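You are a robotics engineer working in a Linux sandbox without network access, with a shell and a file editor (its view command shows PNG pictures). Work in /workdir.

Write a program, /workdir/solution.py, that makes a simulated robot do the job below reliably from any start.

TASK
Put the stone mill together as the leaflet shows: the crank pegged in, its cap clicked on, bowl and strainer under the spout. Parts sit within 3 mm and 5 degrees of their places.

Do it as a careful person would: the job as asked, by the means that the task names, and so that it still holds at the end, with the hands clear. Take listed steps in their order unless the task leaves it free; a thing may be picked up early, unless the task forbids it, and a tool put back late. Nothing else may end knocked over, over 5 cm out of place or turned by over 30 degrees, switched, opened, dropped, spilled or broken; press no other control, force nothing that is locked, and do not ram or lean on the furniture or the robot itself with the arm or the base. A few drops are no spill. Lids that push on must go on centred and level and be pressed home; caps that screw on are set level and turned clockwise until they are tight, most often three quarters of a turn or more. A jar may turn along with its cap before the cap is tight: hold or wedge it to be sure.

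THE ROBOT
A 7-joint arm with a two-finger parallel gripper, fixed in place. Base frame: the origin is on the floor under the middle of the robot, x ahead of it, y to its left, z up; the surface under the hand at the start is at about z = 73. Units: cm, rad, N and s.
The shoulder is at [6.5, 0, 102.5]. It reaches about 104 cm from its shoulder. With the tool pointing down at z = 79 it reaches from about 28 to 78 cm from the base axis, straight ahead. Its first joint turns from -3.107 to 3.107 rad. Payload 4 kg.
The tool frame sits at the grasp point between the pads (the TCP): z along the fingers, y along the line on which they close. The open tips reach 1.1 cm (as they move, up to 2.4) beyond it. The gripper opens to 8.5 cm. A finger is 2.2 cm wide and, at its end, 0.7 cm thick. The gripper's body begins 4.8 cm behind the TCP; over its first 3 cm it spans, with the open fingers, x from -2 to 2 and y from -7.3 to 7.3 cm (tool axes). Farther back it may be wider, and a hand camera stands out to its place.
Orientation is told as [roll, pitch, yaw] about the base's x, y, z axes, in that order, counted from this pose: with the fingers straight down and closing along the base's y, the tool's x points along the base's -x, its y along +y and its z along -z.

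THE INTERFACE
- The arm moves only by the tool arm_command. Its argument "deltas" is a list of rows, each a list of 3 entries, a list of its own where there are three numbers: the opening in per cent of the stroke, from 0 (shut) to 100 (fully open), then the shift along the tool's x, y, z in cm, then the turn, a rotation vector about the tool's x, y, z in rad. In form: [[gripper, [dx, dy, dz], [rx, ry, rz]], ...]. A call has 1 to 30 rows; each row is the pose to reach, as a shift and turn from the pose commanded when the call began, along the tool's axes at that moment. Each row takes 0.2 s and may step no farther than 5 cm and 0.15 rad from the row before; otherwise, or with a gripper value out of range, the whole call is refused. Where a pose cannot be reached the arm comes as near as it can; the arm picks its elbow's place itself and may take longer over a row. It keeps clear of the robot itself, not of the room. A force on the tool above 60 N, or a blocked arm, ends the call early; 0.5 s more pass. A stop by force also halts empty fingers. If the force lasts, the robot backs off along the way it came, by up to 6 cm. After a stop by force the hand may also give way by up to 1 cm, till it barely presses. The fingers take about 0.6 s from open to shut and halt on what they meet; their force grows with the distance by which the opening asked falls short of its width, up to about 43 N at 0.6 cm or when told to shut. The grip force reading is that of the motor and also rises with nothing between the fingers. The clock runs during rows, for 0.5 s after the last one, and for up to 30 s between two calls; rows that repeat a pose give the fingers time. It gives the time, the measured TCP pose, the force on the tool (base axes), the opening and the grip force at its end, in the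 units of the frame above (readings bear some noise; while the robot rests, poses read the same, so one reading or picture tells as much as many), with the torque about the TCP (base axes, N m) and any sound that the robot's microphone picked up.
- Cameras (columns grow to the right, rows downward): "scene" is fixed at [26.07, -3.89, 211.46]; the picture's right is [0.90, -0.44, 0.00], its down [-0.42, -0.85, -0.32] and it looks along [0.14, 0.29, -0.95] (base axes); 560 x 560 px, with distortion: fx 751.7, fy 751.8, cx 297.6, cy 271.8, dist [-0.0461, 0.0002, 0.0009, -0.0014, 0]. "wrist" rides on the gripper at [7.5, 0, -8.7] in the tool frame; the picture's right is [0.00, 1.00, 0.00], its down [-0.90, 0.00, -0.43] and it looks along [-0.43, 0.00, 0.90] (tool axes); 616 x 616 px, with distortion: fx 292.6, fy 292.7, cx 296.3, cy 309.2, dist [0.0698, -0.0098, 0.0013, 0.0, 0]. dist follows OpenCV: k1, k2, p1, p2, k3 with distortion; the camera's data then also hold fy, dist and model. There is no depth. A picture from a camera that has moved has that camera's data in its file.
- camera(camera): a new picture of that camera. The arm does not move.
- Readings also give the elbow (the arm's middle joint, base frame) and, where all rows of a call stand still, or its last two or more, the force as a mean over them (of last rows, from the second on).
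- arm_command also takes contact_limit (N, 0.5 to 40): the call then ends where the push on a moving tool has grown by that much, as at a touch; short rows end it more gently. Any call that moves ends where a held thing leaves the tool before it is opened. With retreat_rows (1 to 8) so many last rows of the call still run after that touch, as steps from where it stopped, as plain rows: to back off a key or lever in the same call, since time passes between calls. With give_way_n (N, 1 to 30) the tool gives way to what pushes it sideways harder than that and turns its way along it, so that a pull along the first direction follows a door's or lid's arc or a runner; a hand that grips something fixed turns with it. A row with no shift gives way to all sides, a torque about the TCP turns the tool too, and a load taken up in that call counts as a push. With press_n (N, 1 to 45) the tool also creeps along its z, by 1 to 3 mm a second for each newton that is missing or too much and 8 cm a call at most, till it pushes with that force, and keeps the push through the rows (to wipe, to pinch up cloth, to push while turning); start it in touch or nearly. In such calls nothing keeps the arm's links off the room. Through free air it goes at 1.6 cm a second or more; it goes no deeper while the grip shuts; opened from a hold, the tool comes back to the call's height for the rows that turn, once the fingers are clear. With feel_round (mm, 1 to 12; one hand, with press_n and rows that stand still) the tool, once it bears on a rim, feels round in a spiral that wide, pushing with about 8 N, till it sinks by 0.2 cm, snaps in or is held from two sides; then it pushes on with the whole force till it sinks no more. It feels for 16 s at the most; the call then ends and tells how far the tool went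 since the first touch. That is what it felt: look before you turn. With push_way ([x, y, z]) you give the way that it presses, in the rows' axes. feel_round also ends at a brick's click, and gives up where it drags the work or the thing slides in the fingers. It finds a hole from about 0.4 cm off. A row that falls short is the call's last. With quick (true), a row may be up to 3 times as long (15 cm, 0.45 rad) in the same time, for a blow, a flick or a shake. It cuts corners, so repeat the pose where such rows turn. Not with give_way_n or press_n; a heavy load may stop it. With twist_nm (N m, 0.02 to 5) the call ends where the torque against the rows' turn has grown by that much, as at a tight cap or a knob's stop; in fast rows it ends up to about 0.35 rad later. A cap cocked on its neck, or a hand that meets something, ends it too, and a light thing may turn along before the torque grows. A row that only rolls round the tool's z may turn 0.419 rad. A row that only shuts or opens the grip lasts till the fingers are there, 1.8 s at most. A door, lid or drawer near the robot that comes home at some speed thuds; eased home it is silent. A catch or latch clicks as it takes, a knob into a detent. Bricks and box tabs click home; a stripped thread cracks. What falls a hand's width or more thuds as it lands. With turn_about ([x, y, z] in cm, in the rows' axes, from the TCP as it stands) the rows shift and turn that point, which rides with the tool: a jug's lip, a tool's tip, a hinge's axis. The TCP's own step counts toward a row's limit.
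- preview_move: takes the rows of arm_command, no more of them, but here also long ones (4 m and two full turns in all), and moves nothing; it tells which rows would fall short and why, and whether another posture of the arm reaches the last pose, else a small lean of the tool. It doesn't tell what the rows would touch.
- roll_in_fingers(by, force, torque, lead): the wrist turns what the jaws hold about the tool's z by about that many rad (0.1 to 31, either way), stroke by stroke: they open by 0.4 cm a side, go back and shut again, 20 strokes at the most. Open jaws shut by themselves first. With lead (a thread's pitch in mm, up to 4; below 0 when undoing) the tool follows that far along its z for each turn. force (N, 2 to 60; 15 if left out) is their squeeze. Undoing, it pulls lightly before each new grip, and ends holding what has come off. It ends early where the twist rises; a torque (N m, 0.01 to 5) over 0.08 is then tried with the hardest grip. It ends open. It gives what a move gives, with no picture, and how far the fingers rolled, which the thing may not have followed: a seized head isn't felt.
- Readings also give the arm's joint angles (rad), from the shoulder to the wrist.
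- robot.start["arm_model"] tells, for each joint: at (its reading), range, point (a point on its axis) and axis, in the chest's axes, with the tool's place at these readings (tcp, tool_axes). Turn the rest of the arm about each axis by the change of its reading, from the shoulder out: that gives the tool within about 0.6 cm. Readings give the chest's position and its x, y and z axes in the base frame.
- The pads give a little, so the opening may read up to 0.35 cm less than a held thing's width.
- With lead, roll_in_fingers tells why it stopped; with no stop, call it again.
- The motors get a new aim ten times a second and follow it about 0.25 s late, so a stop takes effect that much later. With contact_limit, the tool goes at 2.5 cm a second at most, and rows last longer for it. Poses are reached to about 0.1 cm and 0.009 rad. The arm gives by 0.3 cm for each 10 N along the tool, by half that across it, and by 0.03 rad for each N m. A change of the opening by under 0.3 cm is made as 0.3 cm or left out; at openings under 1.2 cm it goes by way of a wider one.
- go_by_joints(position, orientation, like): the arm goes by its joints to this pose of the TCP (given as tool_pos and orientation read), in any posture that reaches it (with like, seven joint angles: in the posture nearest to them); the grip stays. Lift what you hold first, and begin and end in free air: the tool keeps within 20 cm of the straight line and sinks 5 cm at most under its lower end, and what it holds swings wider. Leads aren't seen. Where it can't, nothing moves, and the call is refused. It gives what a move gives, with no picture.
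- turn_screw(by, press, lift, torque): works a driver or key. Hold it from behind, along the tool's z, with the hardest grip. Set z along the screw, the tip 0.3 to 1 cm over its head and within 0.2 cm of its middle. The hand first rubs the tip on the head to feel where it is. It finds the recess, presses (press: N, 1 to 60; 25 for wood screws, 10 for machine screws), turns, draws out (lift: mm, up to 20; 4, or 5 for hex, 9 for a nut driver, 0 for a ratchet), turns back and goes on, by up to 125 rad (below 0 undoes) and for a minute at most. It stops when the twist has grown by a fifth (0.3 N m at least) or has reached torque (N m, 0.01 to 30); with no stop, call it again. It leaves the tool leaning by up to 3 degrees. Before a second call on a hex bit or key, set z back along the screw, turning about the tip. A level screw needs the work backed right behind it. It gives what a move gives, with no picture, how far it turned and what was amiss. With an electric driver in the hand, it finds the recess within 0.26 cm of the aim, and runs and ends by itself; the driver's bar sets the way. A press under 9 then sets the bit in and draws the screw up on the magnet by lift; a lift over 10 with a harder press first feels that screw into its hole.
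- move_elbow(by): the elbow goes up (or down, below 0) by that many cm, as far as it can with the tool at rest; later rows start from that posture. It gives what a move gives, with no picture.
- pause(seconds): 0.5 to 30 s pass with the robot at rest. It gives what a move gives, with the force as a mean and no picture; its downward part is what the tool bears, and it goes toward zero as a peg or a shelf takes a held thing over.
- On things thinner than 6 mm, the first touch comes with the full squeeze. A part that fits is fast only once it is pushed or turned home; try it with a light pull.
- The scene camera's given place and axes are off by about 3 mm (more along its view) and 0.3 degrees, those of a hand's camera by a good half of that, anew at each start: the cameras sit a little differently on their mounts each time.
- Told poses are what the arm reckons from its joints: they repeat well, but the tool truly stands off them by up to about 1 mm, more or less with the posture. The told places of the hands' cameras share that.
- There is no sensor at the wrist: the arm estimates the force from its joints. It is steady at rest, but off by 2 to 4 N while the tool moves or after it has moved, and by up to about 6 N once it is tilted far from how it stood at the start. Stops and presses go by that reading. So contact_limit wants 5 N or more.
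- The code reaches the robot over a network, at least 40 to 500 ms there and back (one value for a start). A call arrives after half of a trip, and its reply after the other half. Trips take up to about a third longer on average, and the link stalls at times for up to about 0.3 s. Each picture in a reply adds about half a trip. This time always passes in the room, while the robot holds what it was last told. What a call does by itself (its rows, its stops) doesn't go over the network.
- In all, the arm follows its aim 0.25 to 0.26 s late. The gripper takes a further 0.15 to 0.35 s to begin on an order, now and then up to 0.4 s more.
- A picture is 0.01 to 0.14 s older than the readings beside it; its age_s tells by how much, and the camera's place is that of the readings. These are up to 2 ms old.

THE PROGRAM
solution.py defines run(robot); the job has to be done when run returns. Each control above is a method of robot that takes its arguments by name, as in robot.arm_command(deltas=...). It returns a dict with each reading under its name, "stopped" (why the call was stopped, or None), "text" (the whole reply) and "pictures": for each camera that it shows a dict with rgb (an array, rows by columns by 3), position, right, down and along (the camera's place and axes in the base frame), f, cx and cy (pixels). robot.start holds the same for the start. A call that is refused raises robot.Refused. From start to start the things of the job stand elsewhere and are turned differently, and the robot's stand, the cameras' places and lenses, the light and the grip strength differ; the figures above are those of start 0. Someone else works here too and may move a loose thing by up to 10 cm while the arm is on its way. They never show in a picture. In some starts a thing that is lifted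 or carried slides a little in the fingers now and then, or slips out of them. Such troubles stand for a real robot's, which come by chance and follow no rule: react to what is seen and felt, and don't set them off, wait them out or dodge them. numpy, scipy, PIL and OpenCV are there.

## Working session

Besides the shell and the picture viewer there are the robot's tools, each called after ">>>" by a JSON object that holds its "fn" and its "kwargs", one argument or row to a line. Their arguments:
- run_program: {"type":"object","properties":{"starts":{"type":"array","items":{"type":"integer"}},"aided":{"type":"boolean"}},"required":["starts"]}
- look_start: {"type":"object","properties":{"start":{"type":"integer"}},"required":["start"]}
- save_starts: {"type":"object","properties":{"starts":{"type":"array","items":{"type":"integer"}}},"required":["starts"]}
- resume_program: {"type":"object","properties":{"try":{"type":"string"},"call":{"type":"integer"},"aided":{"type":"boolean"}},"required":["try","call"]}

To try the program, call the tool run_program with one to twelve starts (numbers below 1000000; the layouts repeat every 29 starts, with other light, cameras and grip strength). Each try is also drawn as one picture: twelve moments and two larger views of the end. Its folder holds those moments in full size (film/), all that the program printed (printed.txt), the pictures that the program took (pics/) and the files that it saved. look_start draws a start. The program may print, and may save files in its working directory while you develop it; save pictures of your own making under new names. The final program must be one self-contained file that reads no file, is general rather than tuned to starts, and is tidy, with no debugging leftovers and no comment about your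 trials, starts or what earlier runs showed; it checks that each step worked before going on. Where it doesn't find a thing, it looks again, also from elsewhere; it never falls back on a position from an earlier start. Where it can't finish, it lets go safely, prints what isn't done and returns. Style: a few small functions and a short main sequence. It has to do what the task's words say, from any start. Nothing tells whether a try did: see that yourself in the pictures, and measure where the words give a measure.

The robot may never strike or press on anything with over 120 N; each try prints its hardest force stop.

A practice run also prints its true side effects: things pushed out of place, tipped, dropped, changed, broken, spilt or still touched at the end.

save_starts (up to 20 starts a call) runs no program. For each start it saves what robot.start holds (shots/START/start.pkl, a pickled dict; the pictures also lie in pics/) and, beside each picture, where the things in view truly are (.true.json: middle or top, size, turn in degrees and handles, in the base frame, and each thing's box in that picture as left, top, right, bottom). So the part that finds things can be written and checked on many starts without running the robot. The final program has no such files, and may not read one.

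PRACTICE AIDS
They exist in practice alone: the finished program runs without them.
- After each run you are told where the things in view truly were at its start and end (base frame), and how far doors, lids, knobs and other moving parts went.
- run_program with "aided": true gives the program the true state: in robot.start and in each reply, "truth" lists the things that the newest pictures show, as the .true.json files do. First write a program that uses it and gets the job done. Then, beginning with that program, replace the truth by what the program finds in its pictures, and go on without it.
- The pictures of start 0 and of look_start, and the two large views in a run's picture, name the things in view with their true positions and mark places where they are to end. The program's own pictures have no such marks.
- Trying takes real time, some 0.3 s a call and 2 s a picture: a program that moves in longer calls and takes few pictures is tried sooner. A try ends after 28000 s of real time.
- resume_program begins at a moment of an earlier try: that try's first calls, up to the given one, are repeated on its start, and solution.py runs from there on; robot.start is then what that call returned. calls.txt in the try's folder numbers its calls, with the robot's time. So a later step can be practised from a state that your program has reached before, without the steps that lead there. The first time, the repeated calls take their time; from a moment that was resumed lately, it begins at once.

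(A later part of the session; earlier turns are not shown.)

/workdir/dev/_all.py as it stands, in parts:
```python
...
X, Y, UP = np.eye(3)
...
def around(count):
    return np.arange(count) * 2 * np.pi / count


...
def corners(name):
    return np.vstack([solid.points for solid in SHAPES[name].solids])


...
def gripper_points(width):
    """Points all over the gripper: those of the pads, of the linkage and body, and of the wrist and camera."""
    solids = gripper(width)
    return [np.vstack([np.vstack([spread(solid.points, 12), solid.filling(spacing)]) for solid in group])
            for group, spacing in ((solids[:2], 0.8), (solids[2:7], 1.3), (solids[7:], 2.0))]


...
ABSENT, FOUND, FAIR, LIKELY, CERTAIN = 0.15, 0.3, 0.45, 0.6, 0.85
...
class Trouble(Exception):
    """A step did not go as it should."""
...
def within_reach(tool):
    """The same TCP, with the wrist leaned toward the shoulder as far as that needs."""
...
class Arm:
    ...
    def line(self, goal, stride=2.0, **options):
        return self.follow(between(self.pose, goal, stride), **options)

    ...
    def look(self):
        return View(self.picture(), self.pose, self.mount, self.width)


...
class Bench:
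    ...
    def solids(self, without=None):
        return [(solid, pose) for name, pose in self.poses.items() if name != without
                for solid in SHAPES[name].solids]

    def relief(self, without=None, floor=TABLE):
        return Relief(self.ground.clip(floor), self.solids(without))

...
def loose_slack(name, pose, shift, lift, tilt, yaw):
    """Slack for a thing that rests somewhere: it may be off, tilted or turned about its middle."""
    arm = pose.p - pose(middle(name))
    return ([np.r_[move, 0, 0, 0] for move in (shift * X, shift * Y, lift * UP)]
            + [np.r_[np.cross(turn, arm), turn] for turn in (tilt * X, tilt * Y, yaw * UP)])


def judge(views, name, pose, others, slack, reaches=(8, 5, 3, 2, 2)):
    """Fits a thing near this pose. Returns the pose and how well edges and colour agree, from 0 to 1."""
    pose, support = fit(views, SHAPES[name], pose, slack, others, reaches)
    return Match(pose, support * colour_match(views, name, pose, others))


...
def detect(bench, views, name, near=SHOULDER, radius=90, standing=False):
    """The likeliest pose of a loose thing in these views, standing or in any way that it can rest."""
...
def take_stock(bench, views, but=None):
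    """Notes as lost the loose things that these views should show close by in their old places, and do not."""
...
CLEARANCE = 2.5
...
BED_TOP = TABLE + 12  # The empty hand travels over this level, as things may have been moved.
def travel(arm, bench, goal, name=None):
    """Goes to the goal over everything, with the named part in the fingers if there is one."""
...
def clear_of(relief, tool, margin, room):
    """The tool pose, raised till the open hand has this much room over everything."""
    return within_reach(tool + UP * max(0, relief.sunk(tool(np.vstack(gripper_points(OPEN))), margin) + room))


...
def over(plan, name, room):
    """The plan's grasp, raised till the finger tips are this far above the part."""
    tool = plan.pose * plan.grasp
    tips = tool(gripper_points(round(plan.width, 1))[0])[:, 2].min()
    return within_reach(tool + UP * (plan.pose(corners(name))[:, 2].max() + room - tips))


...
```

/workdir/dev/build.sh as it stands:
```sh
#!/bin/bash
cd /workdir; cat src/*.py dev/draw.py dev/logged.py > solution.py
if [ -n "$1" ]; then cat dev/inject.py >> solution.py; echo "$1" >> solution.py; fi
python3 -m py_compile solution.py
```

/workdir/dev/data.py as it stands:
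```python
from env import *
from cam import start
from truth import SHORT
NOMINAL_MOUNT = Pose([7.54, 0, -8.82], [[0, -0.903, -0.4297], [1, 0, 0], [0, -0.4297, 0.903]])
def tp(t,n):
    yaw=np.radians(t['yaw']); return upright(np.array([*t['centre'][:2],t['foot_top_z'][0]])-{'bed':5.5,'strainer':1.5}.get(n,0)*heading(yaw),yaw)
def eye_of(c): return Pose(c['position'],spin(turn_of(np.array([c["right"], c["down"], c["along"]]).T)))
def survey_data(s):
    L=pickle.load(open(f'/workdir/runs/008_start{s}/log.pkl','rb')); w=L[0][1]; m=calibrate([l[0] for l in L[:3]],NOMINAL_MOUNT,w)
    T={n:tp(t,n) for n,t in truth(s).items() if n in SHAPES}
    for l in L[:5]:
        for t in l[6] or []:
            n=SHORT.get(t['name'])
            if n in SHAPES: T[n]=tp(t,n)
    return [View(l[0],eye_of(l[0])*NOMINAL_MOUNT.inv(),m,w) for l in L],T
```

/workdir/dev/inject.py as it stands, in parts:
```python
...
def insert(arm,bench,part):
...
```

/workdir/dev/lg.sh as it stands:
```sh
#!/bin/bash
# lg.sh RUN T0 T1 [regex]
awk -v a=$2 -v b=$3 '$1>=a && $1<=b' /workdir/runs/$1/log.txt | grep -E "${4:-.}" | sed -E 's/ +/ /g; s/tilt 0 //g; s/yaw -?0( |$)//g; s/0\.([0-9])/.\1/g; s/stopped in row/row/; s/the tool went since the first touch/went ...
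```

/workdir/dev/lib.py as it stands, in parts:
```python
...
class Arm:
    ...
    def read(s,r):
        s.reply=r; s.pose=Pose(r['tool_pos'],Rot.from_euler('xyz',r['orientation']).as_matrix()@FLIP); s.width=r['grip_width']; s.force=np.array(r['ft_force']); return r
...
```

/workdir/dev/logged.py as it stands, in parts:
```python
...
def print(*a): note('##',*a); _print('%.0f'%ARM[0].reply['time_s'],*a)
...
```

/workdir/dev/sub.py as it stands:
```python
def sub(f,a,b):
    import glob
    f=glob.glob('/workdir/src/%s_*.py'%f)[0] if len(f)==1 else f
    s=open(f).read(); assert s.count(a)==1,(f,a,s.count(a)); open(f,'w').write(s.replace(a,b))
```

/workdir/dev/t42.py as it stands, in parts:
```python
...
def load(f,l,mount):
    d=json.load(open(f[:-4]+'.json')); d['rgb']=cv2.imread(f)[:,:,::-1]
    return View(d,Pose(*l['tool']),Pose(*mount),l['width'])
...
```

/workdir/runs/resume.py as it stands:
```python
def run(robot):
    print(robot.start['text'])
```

```bash
cd /workdir/dev; cat > /tmp/e4.py <<'EOF'
import sys; sys.path.insert(0,'/workdir/dev')
from sub import sub
sub('e','''def detect_all(bench, views, least):''','''def propped(bench, views, name, match):
    """The match, or a far better one in which the thing leans on something or lies in a hollow."""
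    if not ABSENT < match.score < CERTAIN:
        return match
    leaning = judge(views, name, match.pose, bench.solids(without=name),
                    loose_slack(name, match.pose, 0.5, 0.6, 0.15, 0.15))
    return leaning if leaning.score > match.score + 0.2 else match


def detect_all(bench, views, least):''')
sub('g','''        match = detect(bench, views, name, *((near, 22) if number == 0 else ()))
''','''        match = propped(bench, views, name, detect(bench, views, name, *((near, 22) if number == 0 else ())))
''')
sub('g','''    """The plan's grasp, raised till the finger tips are this far above the part."""
    tool = plan.pose * plan.grasp
    tips = tool(gripper_points(round(plan.width, 1))[0])[:, 2].min()
    return within_reach(tool + UP * (plan.pose(corners(name))[:, 2].max() + room - tips))


def hover(arm, bench, plan, name):
    """Brings the open hand close over a part and returns its view. From higher up it first checks the things around."""
    low = clear_of(bench.relief(), over(plan, name, 2.5), 0.75, 1)
    travel(arm, bench, clear_of(bench.relief(floor=BED_TOP), low, 0.75, CLEARANCE))
    view = arm.look()
    take_stock(bench, [view], but=name)
    if bench.lost:
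        raise Trouble("these have been moved: " + ", ".join(bench.lost))
    if arm.pose.p[2] < low.p[2] + 1:
        return view
    if not arm.line(low, contact_limit=12):
        raise Trouble("the hand met something")
    return arm.look()
''','''    """The plan's grasp, raised till the finger tips are this far above the part. The stone's hole sets the way."""
    tool, way = plan.pose * plan.grasp, plan.pose.R[:, 2] / plan.pose.R[2, 2] if name == "stone" else UP
    tips = tool(gripper_points(round(plan.width, 1))[0])[:, 2].min()
    return within_reach(tool + way * (plan.pose(corners(name))[:, 2].max() + room - tips))


def checked_look(arm, bench, name):
    """A view of the named part, in which the things around it must still be in their places."""
    view = arm.look()
    take_stock(bench, [view], but=name)
    if bench.lost:
        raise Trouble("these have been moved: " + ", ".join(bench.lost))
    return view


def hover(arm, bench, plan, name):
    """Brings the open hand close over a part, by way of a look from higher up, and returns its view."""
    low = clear_of(bench.relief(), over(plan, name, 2.5), 0.75, 1)
    travel(arm, bench, clear_of(bench.relief(floor=BED_TOP), low, 0.75, CLEARANCE))
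    view = checked_look(arm, bench, name)
    if arm.pose.p[2] < low.p[2] + 1:
        return view
    if not arm.line(low, contact_limit=12):
        raise Trouble("the hand met something")
    return checked_look(arm, bench, name)
''')
EOF
python3 /tmp/e4.py; cat resume.py inject.py; cd ..; W=170 dev/lg.sh 034_start76 55 130;  W=170 dev/lg.sh 034_start73 640 780
```

```text
"""resume.py RUN T [lost,names] [extra code]: build solution.py that restores the bench of the look at time T; prints the call to resume from."""
import sys,pickle,base64,zlib,subprocess
run,T=sys.argv[1],float(sys.argv[2]); lost=sys.argv[3].split(',') if len(sys.argv)>3 and sys.argv[3] else []
D=pickle.load(open(f'/workdir/runs/{run}/looks.pkl','rb')); k=max(i for i,l in enumerate(D['looks']) if l['t']<=T+.6); l=D['looks'][k]
calls=[c.split() for c in open(f'/workdir/runs/{run}/calls.txt')]; cams=[c for c in calls if 'camera' in c]
cam=min(cams,key=lambda c:abs(float(c[1])-l['t']-.2))
S=dict(l=l,mount=D['mount'],table=D['table'],half=D['half'],azimuth=D['azimuth'],ground=D['ground'],lost=lost); l.pop('true')
subprocess.run(['/workdir/dev/build.sh']+sys.argv[4:5])
open('/workdir/solution.py','a').write('''
import base64,zlib
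S=_pickle.loads(zlib.decompress(base64.b64decode(%r)))
def survey(arm,b):
    l=S['l']; arm.mount=Pose(*S['mount']); b.table=Pose(*S['table']); b.half_length=S['half']; b.azimuth=S['azimuth']; b.ground=S['ground'].astype('f4')
    b.poses={n:Pose(*p) for n,p in l['poses'].items()}; b.mounted|=set(l['seats']); b.site=Pose(*l['site']); b.lost=set(S['lost'])
_run2=run
class Again(Spy): pass
def run(robot):
    r=Spy(robot); r.start={**robot.pause(seconds=.5),'pictures':robot.camera(camera='wrist')['pictures']}; _run2(r)
'''%base64.b64encode(zlib.compress(pickle.dumps(S))))
print(run,cam,'held' if l['held'] else '',l['t'])
_insert=insert
def insert(arm,bench,part):
    todo=DROP.get(part.name)
    if not todo: return _insert(arm,bench,part)
    how=DROP.pop(part.name); relief=bench.relief(without=part.name)
    if how[0]=='board':     # lay it along the bed's board, this far from it
        rest=resting_poses(part.name)[how[2]]; bed=bench.poses['bed']; side=np.sign(bed.inv()(SHOULDER)[1])
        half=np.abs(rest(corners(part.name))[:,1]).max(); best=None
        spots=[bed([x,side*(8.8+half+2.0),0]) for x in range(-4,16,2)]; spots.sort(key=lambda s:-sum(map_at(relief.gaps(TABLE+.3),s+bed.R@X*d-bed.R@Y*-side*2).clip(None,4) for d in (-4,0,4)))
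        for spot in spots:
            ts=[e for yaw in (0,np.pi) for e in equivalents(part.name,upright([*spot[:2],TABLE],bed.yaw+yaw)*rest,True)]
            best=cheapest(Plan(effort(bench,relief,t*arm.held.inv()+UP*2.2,arm.width,2),t) for t in ts)
            if best.pose: break
        note('inject: board',best.pose)
        t=best.pose+bed.R@Y*-side*(2.0-how[1])
        travel(arm,bench,t*arm.held.inv()+UP*2.2,part.name); arm.grip(arm.width+1); bench.poses[part.name]=t
        raise Trouble('injected lay')
    h,lean=how; spot=free_spots(bench,relief,arm.pose.p)[0]
    travel(arm,bench,hand(spot+UP*(h+4),to_polar(Pose(spot))[1]+(spot[0]*7%2-1),np.radians(lean)),part.name)
    arm.grip(OPEN); bench.poses[part.name]=Pose(spot)
    raise Trouble('injected drop')
import random as _random
SLIPS=[]; _carry=carry_to_mill; _follow=Arm.follow; ARMED=[]
def carry_to_mill(arm,bench,part):
    if part.name in SLIPS: SLIPS.remove(part.name); ARMED.append(part.name)
    return _carry(arm,bench,part)
def afollow(self,poses,**o):
    if not ARMED: return _follow(self,poses,**o)
    n=ARMED.pop(); poses=between(self.pose,poses[0],4.5)+poses[1:]; k=_random.randrange(1,len(poses)); note('inject: slip',n,k,len(poses),poses[k].p,'mill',BENCH[0].poses['bed'].p)
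    if k>20: _follow(self,poses[:k-10]); poses=between(self.pose,poses[k-10],4.5)[-1:]+poses[k-9:]; k=10
    poses=(poses+poses[-1:]*4)[:k+3]; wide=min(100,(self.width+.6)/OPEN*100); held=self.held; self.held=None
    self.note(self.robot.arm_command(deltas=[[0. if i<k-1 else float(wide),s.p.tolist(),turn_of(s.R).tolist()] for i,s in enumerate(self.pose.inv()*p for p in poses)]))
    self.held=held; self.reply={**self.reply,'stopped':'the held thing left the tool'}
    raise Trouble('injected slip')
Arm.follow=afollow
_letgo=let_go; TROUBLES=Counter()
def let_go(arm,bench,part):
    TROUBLES[part.name]+=1
    if TROUBLES[part.name]>5: raise Failure('dev: too many troubles')
    _letgo(arm,bench,part)
 57 hover bush (25.34 45.74 72.96 yaw 88.2 tilt .2) .79 moved .15 err [ .14 -.05 -.04] tilt 0
 66 took bush w 2.00 short -.04
 68 inject: slip bush 9 13 [36.66 53.52 91.13] mill [4.3 55.4 72.99]
 72 ## bush: injected slip
 88 detect bush (34.17 53.47 85.34 yaw -4.8 tilt 89.8) .48 err [ .2 -.23 1.24] tilt 90
 88 in_place bush .02 misfit [-.39 .04 0. ] err [5.71 2.5 .03] tilt 90 bed s.93 err [ .11 -.02 0. ] 
 116 detect bush (34.71 52.76 84.39 yaw .0 tilt 1.2) .44 err [ .13 -.04 1.39] tilt 90
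 116 in_place bush .02 misfit [-.48 .03 0. ] err [ 5.7 2.52 -.06] tilt 90 bed s.89 err [ .09 -.02 -0. ] 
 640 held crank s.94 slid [-.02 -0. -.01] [0. .4 0. ] misfit [2.4 .15 .03] err [ .09 -0. .04] tilt 180 
 640 pushed crank False left 2.34 F [-7.7 9.1 -.9]
 642 held crank s.87 slid [ .03 -0. .07] [ 0. -1.3 -0. ] misfit [2.98 .2 .03] err [ .09 -.04 -.07] tilt 179 
 642 mill bed s.00 err [.17 .11 .18] | stone s.00 err [.16 .16 .21] yaw -1
 644 held crank s.81 slid [-.02 0. -.04] [0. .9 0. ] misfit [3.21 .18 .01] err [ .08 -.07 .05] tilt 179 yaw -1
 644 mill bed s.00 err [.17 .11 .18] | stone s.09 err [.16 .16 .21] yaw -1
 650 ! ['row 10: contact'] F [-1.9 -.9 -.4] z 9.2 w 2.59
 652 held crank s.89 slid [0. 0. .06] [ 0. -.9 -0. ] misfit [2.55 .33 .05] err [ .05 -.07 0. ] tilt 179 
 652 pushed crank False left 2.47 F [-8.8 8.1 1. ]
 654 held crank s.82 slid [-.02 -0. -.04] [0. .9 0. ] misfit [3. .26 .01] err [ .06 -.02 -.04] tilt 179 
 654 mill bed s.00 err [.17 .21 .18] | stone s.04 err [.26 .26 .21] yaw -1
 656 held crank s.81 slid [ 0. -0. -0.] [ 0. 0. -0.] misfit [3.16 .18 .02] err [ .06 -.08 .05] tilt 179 yaw -1
 656 mill bed s.00 err [.17 .21 .18] | stone s.07 err [.26 .26 .21] yaw -1
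 671 held crank s.83 slid [ 0. -0. .03] [ 0. -.7 0. ] misfit [-.29 .36 .05] err [ .08 -.01 .08] tilt 178 yaw -1
 671 pushed crank True left -.37 F [-9.5 8.5 -1.3]
 677 in_place crank .84 misfit [-.14 .12 .02] err [ .21 -.2 .2 ] tilt 179 bed s.73 err [.03 .1 .15] | stone s.50 err [ .14 -.11 .18] yaw -1
 677 plan peg .00 lean 0 w 1.58 target None shift None q [ .9 .75 .41 1.21 -.75 1.37 -1.26]
 689 hover peg (27.91 45.52 73.04 yaw 58.4 tilt .4) 1.00 moved .20 err [.1 .11 .08] tilt 0
 696 took peg w 1.59 short .01
 698 inject: slip peg 9 12 [41.45 45.06 98.54] mill [45.39 42.22 73.18]
 701 ! ['heard: thud'] F [-.6 .8 .3] z 98.0 w 2.16
 701 ## peg: injected slip
 715 detect peg (4.24 45.38 84.90 yaw -105.8 tilt 82.0) .37 err [-.22 .14 1.39] tilt 82
 715 in_place peg .02 misfit [.7 .08 0. ] err [3.51 1.57 6.54] tilt 82 bed s.87 err [.16 .23 .18] | stone s.82 err [.13 .09 .21] 
 739 detect peg (4.31 45.32 84.95 yaw -108.9 tilt 81.9) .56 err [-.27 .12 1.45] tilt 82
 739 in_place peg .02 misfit [-.07 .03 0. ] err [3.48 1.7 5.78] tilt 82 bed s.80 err [.17 .24 .18] | stone s.81 err [.13 .11 .2 ] 
 762 in_place crank .91 misfit [-.02 .01 .01] err [.17 .1 .22] tilt 179 bed s.91 err [.19 .19 .17] | stone s.83 err [.16 .06 .2 ] 
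 762 reviewed; to do ['peg', 'spindle', 'grip'] set()
 762 ## peg: the fingers cannot get at it
 776 detect peg (4.78 45.12 84.94 yaw -109.6 tilt 82.2) .36 err [ .17 -.08 1.43] tilt 82
 776 in_place peg .02 misfit [.43 .08 0. ] err [3.52 1.6 6.27] tilt 82 bed s.77 err [.17 .24 .18] | stone s.83 err [.13 .12 .2 ] 
```

```bash
cd /workdir/dev; cat > t58.py <<'EOF'
import glob,re,pickle,numpy as np
np.set_printoptions(precision=1,suppress=True)
for d in sorted(glob.glob('/workdir/runs/0[2-9]*_start*')):
    try: tr=open(d+'/trace.txt').read().split('\n'); D=pickle.load(open(d+'/looks.pkl','rb')); log=open(d+'/log.txt').read()
    except Exception: continue
    if 'inject' in log: continue
    P=lambda l: np.array(l.split('[')[1].split(']')[0].split(),float)
    for i,l in enumerate(tr):
        if 'left the tool' in l:
            t=float(l.split()[1]); tk=[m for m in re.finditer(r'(\d+)\s+took (\w+)',log) if int(m[1])<=t+1]
            if not tk: continue
            t0=int(tk[-1][1]); p0=P(min(tr[:i],key=lambda x:abs(float(x.split()[1])-t0))); p=P(l); bed=D['poses']['bed'][0]
            nx=[x for x in D['looks'] if x['t']>t+8][:3]; n=tk[-1][2]; T=nx and nx[-1]['true'].get(n)
            print(d[-12:],n,'dt %.0f'%(t-t0),'dxy %.1f dz %.1f'%(np.linalg.norm((p-p0)[:2]),p[2]-p0[2]),'to mill %.1f'%np.linalg.norm((p-bed)[:2]),T and 'lands %.1f from pick, z %.1f tilt %d'%(np.linalg.norm((np.array(T['centre'])-p0)[:2]),T['centre'][2],T['tilt']))
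EOF
python3 t58.py
```

```text
/026_start44 bush dt 4 dxy 6.0 dz 8.0 to mill 23.5 lands 13.5 from pick, z 1.0 tilt 90
/026_start53 stone dt 6 dxy 8.2 dz 12.6 to mill 15.5 lands 7.2 from pick, z 75.7 tilt 0
/031_start60 hopper dt 6 dxy 31.2 dz 14.8 to mill 11.7 lands 19.4 from pick, z 74.9 tilt 66
/031_start61 cap dt 2 dxy 0.1 dz 2.5 to mill 27.5 lands 0.3 from pick, z 74.1 tilt 90
/038_start79 pin dt 1 dxy 0.1 dz 2.6 to mill 30.1 lands 0.1 from pick, z 75.6 tilt 0
041_start117 peg dt 3 dxy 5.5 dz 8.8 to mill 17.8 lands 5.0 from pick, z 73.7 tilt 82
041_start118 bush dt 1 dxy 0.1 dz 2.5 to mill 16.8 lands 0.3 from pick, z 74.1 tilt 0
042_start112 bush dt 6 dxy 24.1 dz 13.8 to mill 0.1 lands 23.9 from pick, z 85.4 tilt 40
042_start126 stone dt 2 dxy 0.1 dz 2.5 to mill 22.1 lands 1.6 from pick, z 75.7 tilt 0
045_start143 peg dt 4 dxy 5.0 dz 6.7 to mill 22.3 lands 1.8 from pick, z 75.1 tilt 0
045_start146 bush dt 4 dxy 4.6 dz 11.4 to mill 13.6 lands 8.2 from pick, z 74.0 tilt 90
045_start147 crank dt 4 dxy 1.7 dz 6.8 to mill 22.4 lands 2.5 from pick, z 74.0 tilt 0
046_start151 bush dt 3 dxy 5.1 dz 5.8 to mill 19.6 lands 1.3 from pick, z 74.1 tilt 0
046_start151 stone dt 4 dxy 5.5 dz 10.3 to mill 19.2 lands 6.7 from pick, z 76.7 tilt 12
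046_start153 stone dt 3 dxy 0.2 dz 3.0 to mill 16.2 lands 1.5 from pick, z 75.7 tilt 0
046_start155 pin dt 4 dxy 11.0 dz 7.8 to mill 19.1 lands 6.1 from pick, z 73.5 tilt 90
046_start155 pin dt 2 dxy 0.1 dz 2.5 to mill 25.0 lands 1.4 from pick, z 73.5 tilt 90
046_start157 strainer dt 4 dxy 10.0 dz 3.8 to mill 34.3 lands 11.7 from pick, z 74.4 tilt 0
```

```bash
cd /workdir; python3 dev/resume.py 046_start151 241 stone "DROP={}; LIMIT=480"; awk 'length>120' src/*.py
```

```text
046_start151 ['117', '239.2', 's', 'camera']  239.1
```

>>> {"fn": "resume_program", "kwargs": {
  "try": "046_start151",
  "call": 117,
  "aided": true
}}

```text
start 151: the program crashed; ended at 487 s after 128 calls; force stops 0; side effects: sm spindle is still touched; picture: runs/047_start151/film.png
truly, at the start (base frame, cm): mill bed middle [61.6, 30.8, 78.9], turned -44.0 degrees; bronze bush middle [37.9, 19.9, 74.1], turned 60.0 degrees; pivot pin middle [22.2, 41.4, 75.6], turned -45.0 degrees; upper millstone middle [43.8, 53.5, 75.7], turned -44.0 degrees; crank arm middle [45.9, 43.3, 74.0], turned 46.0 degrees; locking peg middle [35.9, 45.7, 75.1], turned 155.0 degrees; crank spindle middle [28.2, 35.4, 77.7], turned -45.0 degrees; crank grip middle [48.5, 22.2, 75.5], turned -84.0 degrees; bean hopper middle [39.7, 27.3, 75.3], turned 100.0 degrees; soy milk bowl middle [80.8, 14.6, 75.1], turned -88.0 degrees; strainer middle [57.7, 1.4, 74.4], turned 7.0 degrees; spindle cap middle [59.0, 15.4, 73.7], turned -113.0 degrees
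truly, at the end (base frame, cm): mill bed middle [61.6, 30.8, 78.9], turned -44.0 degrees; upper millstone middle [57.8, 34.5, 87.5], turned -44.0 degrees; crank arm middle [52.9, 39.3, 87.9], turned -44.0 degrees; locking peg middle [55.2, 37.0, 89.5], turned 129.0 degrees; crank spindle middle [40.2, 48.1, 77.0], turned -55.0 degrees; crank grip middle [48.5, 22.2, 75.5], turned -84.0 degrees; bean hopper middle [32.1, 26.2, 74.9], turned -120.0 degrees; soy milk bowl middle [80.8, 14.6, 75.1], turned -88.0 degrees; strainer middle [57.7, 1.4, 74.4], turned 7.0 degrees; spindle cap middle [59.0, 15.4, 73.7], turned -113.0 degrees; peg block middle [27.2, 36.5, 74.2], turned -45.0 degrees; red cake box lid flap middle [20.5, 50.6, 73.1], turned to 0.0 degrees (shut 90.0, open 0.0); red cake box left lid wing middle [20.3, 63.7, 73.1], turned to 0.0 degrees (shut 90.0, open 0.0); mill leaflet middle [65.0, 61.4, 86.3], turned -47.0 degrees; red cake box lid middle [13.7, 57.5, 73.1], turned to 0.0 degrees (shut 90.0, open 0.0); yellow mooncake middle [26.1, 73.3, 74.9], turned 6.0 degrees
truly, parts that move: red cake box lid flap turns from 90 (shut) to 0 (open) degrees: 0 at the start, 0 to 0 on the way, 0 at the end; red cake box right lid wing turns from 90 (shut) to 0 (open) degrees: 0 at the start, 0 to 0 on the way, 0 at the end; red cake box lid turns from 90 (shut) to 0 (open) degrees: 0 at the start, 0 to 0 on the way, 0 at the end; red cake box left lid wing turns from 90 (shut) to 0 (open) degrees: 0 at the start, 0 to 0 on the way, 0 at the end
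if not ARMED: return _follow(self,poses,**o)
                         ~~~~~~~^^^^^^^^^^^^^^^^
  File "solution.py", line 612, in follow
    self.send(rows + rows[-1:], **options)
    ~~~~~~~~~^^^^^^^^^^^^^^^^^^^^^^^^^^^^^
  File "solution.py", line 605, in send
    self.note(self.robot.arm_command(deltas=rows, **options))
    ~~~~~~~~~^^^^^^^^^^^^^^^^^^^^^^^^^^^^^^^^^^^^^^^^^^^^^^^^
  File "solution.py", line 1849, in anote
    if reply['time_s']>LIMIT: raise Failure('dev time limit')
                              ^^^^^^^^^^^^^^^^^^^^^^^^^^^^^^^
<run_path>.Failure: dev time limit

During handling of the above exception, another exception occurred:

Traceback (most recent call last):
  File "solution.py", line 1995, in run
    r=Spy(robot); r.start={**robot.pause(seconds=.5),'pictures':robot.camera(camera='wrist')['pictures']}; _run2(r)
                                                                                                           ~~~~~^^^
  File "solution.py", line 1938, in run
    try: _run(Spy(robot))
         ~~~~^^^^^^^^^^^^
  File "solution.py", line 1817, in run
    let_go(arm, bench, bench.to_do()[0])
    ~~~~~~^^^^^^^^^^^^^^^^^^^^^^^^^^^^^^
  File "solution.py", line 1984, in let_go
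    _letgo(arm,bench,part)
    ~~~~~~^^^^^^^^^^^^^^^^
  File "solution.py", line 1744, in let_go
    return set_down(arm, bench, part, plan.target)
  File "solution.py", line 1601, in set_down
    travel(arm, bench, target * arm.held.inv() + UP * 2, part.name)
    ~~~~~~^^^^^^^^^^^^^^^^^^^^^^^^^^^^^^^^^^^^^^^^^^^^^^^^^^^^^^^^^
  File "solution.py", line 1266, in travel
    if not arm.follow(leg):
           ~~~~~~~~~~^^^^^
  File "solution.py", line 1972, in afollow
    if not ARMED: return _follow(self,poses,**o)
                         ~~~~~~~^^^^^^^^^^^^^^^^
  File "solution.py", line 612, in follow
    self.send(rows + rows[-1:], **options)
    ~~~~~~~~~^^^^^^^^^^^^^^^^^^^^^^^^^^^^^
  File "solution.py", line 605, in send
    self.note(self.robot.arm_command(deltas=rows, **options))
    ~~~~~~~~~^^^^^^^^^^^^^^^^^^^^^^^^^^^^^^^^^^^^^^^^^^^^^^^^
  File "solution.py", line 1849, in anote
    if reply['time_s']>LIMIT: raise Failure('dev time limit')
                              ^^^^^^^^^^^^^^^^^^^^^^^^^^^^^^^
<run_path>.Failure: dev time limit
```

```bash
cd /workdir; W=200 dev/lg.sh 047_start151 0 500 | grep -v "mill bed"
```

```text
 248 detect stone (47.18 5.00 73.20 yaw -45.0 tilt .2) .59 err [-.14 .39 -.8 ] tilt 12 yaw -2
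 248 in_place stone .09 misfit [-.19 .04 0. ] err [ 1.26 -14.95 1.6 ] tilt 12 yaw -1 bed s.87 err [-.12 .07 -.03] 
 268 in_place pin .76 misfit [-.16 .11 0. ] err [-0. .14 -.14] bed s.94 err [-.11 .1 0. ] | bush s.97 err [-.11 .04 .02] tilt 0
 268 reviewed; to do ['stone', 'crank', 'peg'] set()
 268 plan stone .33 lean 12 w 7.20 target None shift None q [ .55 .25 -.1 1.88 .06 .57 -.05]
 278 hover stone (47.49 49.13 74.01 yaw -43.3 tilt 11.8) .96 moved .12 err [-.03 .04 -.05] tilt 12 
 287 took stone w 7.16 short -.01
 296 held stone s1.00 slid [-.03 0. .02] [ .4 -.4 -.1] misfit [5.02 .09 .01] err [-.06 -.01 .02] 
 298 held stone s1.00 slid [ .01 -0. -0. ] [.1 0. 0. ] misfit [3.47 .14 .01] err [-.06 -.01 -.03] 
 307 held stone s1.00 slid [-.01 .01 .01] [ 0. -.2 .1] misfit [.02 .05 .01] err [-.06 -0. .03] 
 307 pushed stone True left .02 F [ .2 -.5 -2.6]
 307 steered [0. .05 .01] true [-.01 .1 ] y0 pin t0 bed s.79 err [-.07 .11 .01] | stone s.80 err [-.06 -0. .03] 
 314 in_place stone .91 misfit [-.03 .09 .01] err [-.03 .04 -.01] yaw -1 bed s.87 err [-.09 .11 0. ] 
 314 plan crank 2.45 lean 20 w 2.60 target None shift None q [ .57 .82 -.11 .94 .09 1.37 .14]
 322 hover crank (45.76 43.31 72.98 yaw 45.5 tilt .1) .00 moved .17 err [-.74 2.01 -.05] yaw 1
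 322 detect crank (46.49 41.29 72.95 yaw 45.6 tilt .3) .69 err [-.01 -.01 -.08] yaw 1
 322 plan crank 1.33 lean 10 w 0 target None shift [-2.47 2.47 0. ] q [ .8 .68 -.06 1.81 .16 .31 -.18]
 340 hover crank (46.51 41.27 73.01 yaw 45.2 tilt .2) .95 moved .09 err [ .01 -.02 -.02] 
 357 plan crank .84 lean 10 w 2.60 target None shift None q [ .76 .9 -.39 1.25 .52 1.13 1.09]
 369 hover crank (44.10 43.73 73.01 yaw 45.5 tilt .2) .77 moved .09 err [-.1 .03 -.01] 
 377 took crank w 2.60 short .06
 386 held crank s1.00 slid [-.02 .02 -.05] [-0. .6 .2] misfit [4.7 .15 .02] err [-.05 -.07 .14] tilt 1 
 389 held crank s1.00 slid [-.02 -0. .02] [ 0. .2 -0. ] misfit [3.25 .15 .02] err [-.14 .02 .08] 
 403 held crank s1.00 slid [ .01 -0. -.04] [0. .6 .1] misfit [-.29 .18 .02] err [-.03 -.01 .05] tilt 1 
 403 pushed crank True left -.33 F [-1.4 7.1 1.3]
 410 in_place crank .80 misfit [-.1 .02 .01] err [ .04 -.06 .1 ] tilt 1 bed s.92 err [-.04 .06 .06] | stone s.56 err [-.07 .06 .07] 
 410 plan peg .01 lean 0 w 1.58 target None shift None q [ .96 .8 .38 1. -.11 1.36 -1.42]
 422 hover peg (35.82 45.72 73.02 yaw 58.5 tilt .2) .92 moved .18 err [-.07 .02 .06] tilt 0
 430 took peg w 1.61 short .04
 436 held peg s1.00 slid [-.01 -.02 .02] [ .3 -.1 0. ] misfit [4.86 .08 .01] err [-.02 .04 .02] tilt 1
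 438 held peg s1.00 slid [ 0. -0. -0.] [.2 .3 0. ] misfit [3.38 .01 .01] err [-.04 -.01 -.05] tilt 1
 447 held peg s1.00 slid [-0. .01 -0. ] [-0. -0. 0.] misfit [.01 .03 0. ] err [-.03 -.01 -.04] tilt 1
 447 pushed peg True left .01 F [-1.1 .1 3.9]
 452 in_place peg 1.00 misfit [-.01 0. 0. ] err [-.01 .01 .06] bed s.88 err [-.07 .13 .01] | stone s.92 err [-.04 .07 .03] 
 452 plan spindle .04 lean 0 w 1.20 target None shift None q [ .63 .81 -.03 .85 .03 1.49 -.09]
 460 hover spindle (28.16 35.52 73.63 yaw 54.7 tilt .2) .77 moved .11 err [-.03 .01 -.02] tilt 0
 468 took spindle w 1.15 short -.01
 474 held spindle s1.00 slid [-.05 -.01 -0. ] [ .1 -.3 -0. ] misfit [3.84 .16 .01] err [-.02 .03 0. ] tilt 1
 477 held spindle s1.00 slid [-0. 0. -0.] [ 0. -0. 0.] misfit [2.32 .05 .01] err [ 0. .02 -.01] tilt 1
 487 cpu 36.53
```

```bash
cd /workdir/dev; cat world.py ends.py; python3 world.py $(cd ../runs; ls -d 045_* 046_*) | cut -c1-250
```

```text
from data import *
for run in sys.argv[1:]:
    T=pickle.load(open(f'/workdir/runs/{run}/looks.pkl','rb'))['looks'][-1]['true']
    if not T: continue
    bed=tp(T['bed'],'bed'); N={'bed':bed}; out=[]
    for p in PARTS:
        N[p.name]=N[p.parent]*p.place
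        if p.name in ('stone','crank','peg','cap','hopper','bowl'): out.append('%s %s'%(p.name,((np.array(T[p.name]['centre'])-N[p.name](middle(p.name)))@bed.R)[:2]))
    st=[l for l in open(f'/workdir/runs/{run}/log.txt') if 'steered' in l][-1].split('steered')[1].split('true')[0]
    print(run[-2:],' '.join(out).replace('0.','.'),'y',T['stone']['yaw']-T['bed']['yaw'],T['crank']['yaw']-T['bed']['yaw'],'est',st)
"""ends.py FILE: rows 'start bed(x y yaw) stone(x y yaw) crank(x y yaw) peg grip hopper bowl (x y each) strainer(x y yaw) cap(x y)'."""
import sys,numpy as np
NOM=dict(stone=0,crank=-6.72,peg=-3.55,grip=-9.78,hopper=2.7,bowl=14.7,strainer=14.7+1.5,cap=-9.78)
PAR=dict(stone='bed',crank='stone',peg='stone',grip='crank',hopper='stone',bowl='bed',strainer='bowl',cap='crank')
for line in open(sys.argv[1]):
    v=[float(a) for a in line.split()]; s=int(v.pop(0)); P={}; Yw={}
    for n in 'bed stone crank peg grip hopper bowl strainer cap'.split():
        P[n]=np.array([v.pop(0),v.pop(0)])
        if n in('bed','stone','crank','strainer'): Yw[n]=v.pop(0)
    h=lambda a: np.array([np.cos(np.radians(a)),np.sin(np.radians(a))])
    N=dict(NOM,bed=5.5)
    # the bed's yaw is told to 1 degree; take the best value within that rounding
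    def offs(y): return {n:np.linalg.norm(P[n]-P['bed']-(N[n]-5.5)*h(y)) for n in NOM}
    told=offs(Yw['bed']); best=min((offs(Yw['bed']+d) for d in np.linspace(-.5,.5,11)),key=lambda o:max(o.values()))
    rel={n:np.linalg.norm(P[n]-P[p]-(N[n]-N[p])*h(Yw.get(p,Yw['bed']))) for n,p in PAR.items()}
    w=lambda o:'%s %.2f'%(max(o,key=o.get),max(o.values()))
    print(s,'worst rel. parent:',w(rel),'| rel. bed as told:',w(told),'| within yaw rounding:',w(best),'| worst turn',max(abs(Yw[n]-Yw['bed']) for n in Yw),abs(Yw['crank']-Yw['stone']))
35 stone [-.09  .03] crank [-.02  .  ] peg [-.    .02] cap [-.05  .13] hopper [-.1   .12] bowl [-.08  .05] y 1.0 0.0 est  [-0.    0.01  0.  ] 
36 stone [-.02 -.  ] crank [-.09  .14] peg [-.07  .07] cap [-.05  .14] hopper [-.1   .07] bowl [-.15 -.  ] y 0.0 -1.0 est  [-0.    0.03  0.01] 
40 stone [-.05 -.1 ] crank [-.01 -.14] peg [-.02 -.12] cap [-.09 -.08] hopper [-.08 -.07] bowl [-.16 -.02] y 0.0 0.0 est  [-0.    0.09  0.  ] 
41 stone [-.11  .1 ] crank [-.13  .13] peg [-.09 -.  ] cap [-.11  .19] hopper [-.12  .15] bowl [-.13  .07] y 1.0 -1.0 est  [-0.    0.11  0.01] 
42 stone [-.02  .  ] crank [-.02 -.07] peg [-.   -.14] cap [-.05  .  ] hopper [-.03  .  ] bowl [.06 .07] y 1.0 0.0 est  [-0.    0.02  0.  ] 
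43 stone [-.09  .03] crank [-.09  .07] peg [-.07 -.05] cap [-.13  .06] hopper [-.03  .19] bowl [-.08  .05] y 1.0 -1.0 est  [-0.    0.11  0.  ] 
44 stone [.04 .05] crank [-.07  .16] peg [.06 .09] cap [-.01  .25] hopper [-.    .04] bowl [-.19  .05] y 0.0 -1.0 est  [-0.    0.05  0.01] 
45 stone [-.11  .1 ] crank [-.13  .13] peg [-.03  .07] cap [-.11  .19] hopper [-.04  .08] bowl [ .02 -.06] y 0.0 -1.0 est  [-0.    0.09  0.  ] 
46 stone [-.06  .03] crank [-.04  .06] peg [-.01  .1 ] cap [-.04  .1 ] hopper [-.12 -.  ] bowl [-.02  .06] y -1.0 0.0 est  [-0.    0.05  0.  ] 
47 stone [-.1  . ] crank [-.08 -.01] peg [-.05 -.06] cap [-.14 -.07] hopper [-.1   .15] bowl [-.2   .16] y 1.0 0.0 est  [-0.    0.08  0.  ] 
48 stone [.06 .07] crank [.06 .  ] peg [ .07 -.07] cap [.09 .  ] hopper [.18 .07] bowl [.06 .21] y 1.0 0.0 est  [-0.    0.04  0.01] 
49 stone [.05 .12] crank [.05 .21] peg [.07 .06] cap [.01 .23] hopper [.11 .09] bowl [-.15 -.12] y 0.0 -2.0 est  [-0.    0.07  0.01] 
46 stone [.   .11] crank [.02 .14] peg [.07 .04] cap [-.04  .1 ] hopper [-.06  .08] bowl [ .   -.08] y 0.0 -1.0 est  [-0.    0.05  0.01] 
50 stone [.05 .02] crank [-.1   .14] peg [-.08  .03] cap [-.14  .1 ] hopper [-.03  .04] bowl [-.08  .11] y 0.0 -1.0 est  [-0.    0.05  0.01] 
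51 stone [-.23  .03] crank [-.16  .  ] peg [-.14  .02] cap [-.27  .06] hopper [-.24 -.02] bowl [-.15 -.02] y 1.0 0.0 est  [-0.    0.11  0.01] 
52 stone [-.09  .04] crank [-.08  .09] peg [.02 .11] cap [-.07  .12] hopper [-.02 -.02] bowl [.01 .02] y -1.0 -1.0 est  [-0.    0.05  0.01] 
53 stone [. .] crank [-.08  .1 ] peg [ .05 -.  ] cap [-.04  .2 ] hopper [-.1  . ] bowl [.  .1] y 0.0 -1.0 est  [-0.    0.07  0.01] 
54 stone [-.09 -.02] crank [-.17 -.06] peg [-.08 -.03] cap [-.21 -.02] hopper [.04 .03] bowl [-.14 -.03] y 1.0 -1.0 est  [-0.    0.06  0.01] 
55 stone [-.04 -.01] crank [-.01 -.01] peg [ .02 -.02] cap [-.07  .01] hopper [-.12  .05] bowl [-.1  -.04] y 0.0 -1.0 est  [-0.    0.08  0.01] 
56 stone [-.16  .06] crank [-.07 -.06] peg [-.08 -.04] cap [-.15  .01] hopper [-.14  .02] bowl [-.05  .18] y 1.0 0.0 est  [-0.    0.08  0.  ] 
57 stone [ .05 -.02] crank [ .04 -.14] peg [ .06 -.04] cap [ .  -.1] hopper [-.03  .1 ] bowl [.  .1] y 1.0 1.0 est  [-0.    0.05  0.01] 
58 stone [-.1  -.04] crank [-.12 -.01] peg [-.02 -.07] cap [-.1   .05] hopper [-.04  .08] bowl [.01 .08] y 1.0 -1.0 est  [-0.    0.08  0.01] 
59 stone [-.02  .05] crank [-.02  .07] peg [.07 .1 ] cap [.01 .18] hopper [.04 .03] bowl [.  .1] y 0.0 -1.0 est  [-0.    0.08  0.  ] 
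60 stone [-.04 -.01] crank [-.03  .14] peg [.01 .12] cap [.06 .17] hopper [ .04 -.08] bowl [ .05 -.02] y -1.0 -1.0 est  [-0.    0.06  0.01] 
```

```bash
cd /workdir && ls && ls src && cat src/*.py > solution.py && python -m py_compile solution.py && wc -l solution.py && awk 'length>120' solution.py | wc -l && grep -n -i "truth\|open(\|pickle\|debug" solution.py | head; cp solution.py /tmp/solution_048.py
```

```text
__pycache__
dev
pics
runs
shots
solution.py
src
start0
a_geometry.py
b_things.py
c_vision.py
d_arm.py
e_bench.py
f_plan.py
g_steps.py
1818 solution.py
0
```

```bash
cd /workdir; cat dev/ends.py; ls runs | tail -20
```

```text
"""ends.py FILE: rows 'start bed(x y yaw) stone(x y yaw) crank(x y yaw) peg grip hopper bowl (x y each) strainer(x y yaw) cap(x y)'."""
import sys,numpy as np
NOM=dict(stone=0,crank=-6.72,peg=-3.55,grip=-9.78,hopper=2.7,bowl=14.7,strainer=14.7+1.5,cap=-9.78)
PAR=dict(stone='bed',crank='stone',peg='stone',grip='crank',hopper='stone',bowl='bed',strainer='bowl',cap='crank')
for line in open(sys.argv[1]):
    v=[float(a) for a in line.split()]; s=int(v.pop(0)); P={}; Yw={}
    for n in 'bed stone crank peg grip hopper bowl strainer cap'.split():
        P[n]=np.array([v.pop(0),v.pop(0)])
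        if n in('bed','stone','crank','strainer'): Yw[n]=v.pop(0)
    h=lambda a: np.array([np.cos(np.radians(a)),np.sin(np.radians(a))])
    N=dict(NOM,bed=5.5)
    # the bed's yaw is told to 1 degree; take the best value within that rounding
    def offs(y): return {n:np.linalg.norm(P[n]-P['bed']-(N[n]-5.5)*h(y)) for n in NOM}
    told=offs(Yw['bed']); best=min((offs(Yw['bed']+d) for d in np.linspace(-.5,.5,11)),key=lambda o:max(o.values()))
    rel={n:np.linalg.norm(P[n]-P[p]-(N[n]-N[p])*h(Yw.get(p,Yw['bed']))) for n,p in PAR.items()}
    w=lambda o:'%s %.2f'%(max(o,key=o.get),max(o.values()))
    print(s,'worst rel. parent:',w(rel),'| rel. bed as told:',w(told),'| within yaw rounding:',w(best),'| worst turn',max(abs(Yw[n]-Yw['bed']) for n in Yw),abs(Yw['crank']-Yw['stone']))
045_start144
045_start145
045_start146
045_start147
045_start148
045_start149
046_start146
046_start150
046_start151
046_start152
046_start153
046_start154
046_start155
046_start156
046_start157
046_start158
046_start159
046_start160
047_start151
resume.py
```

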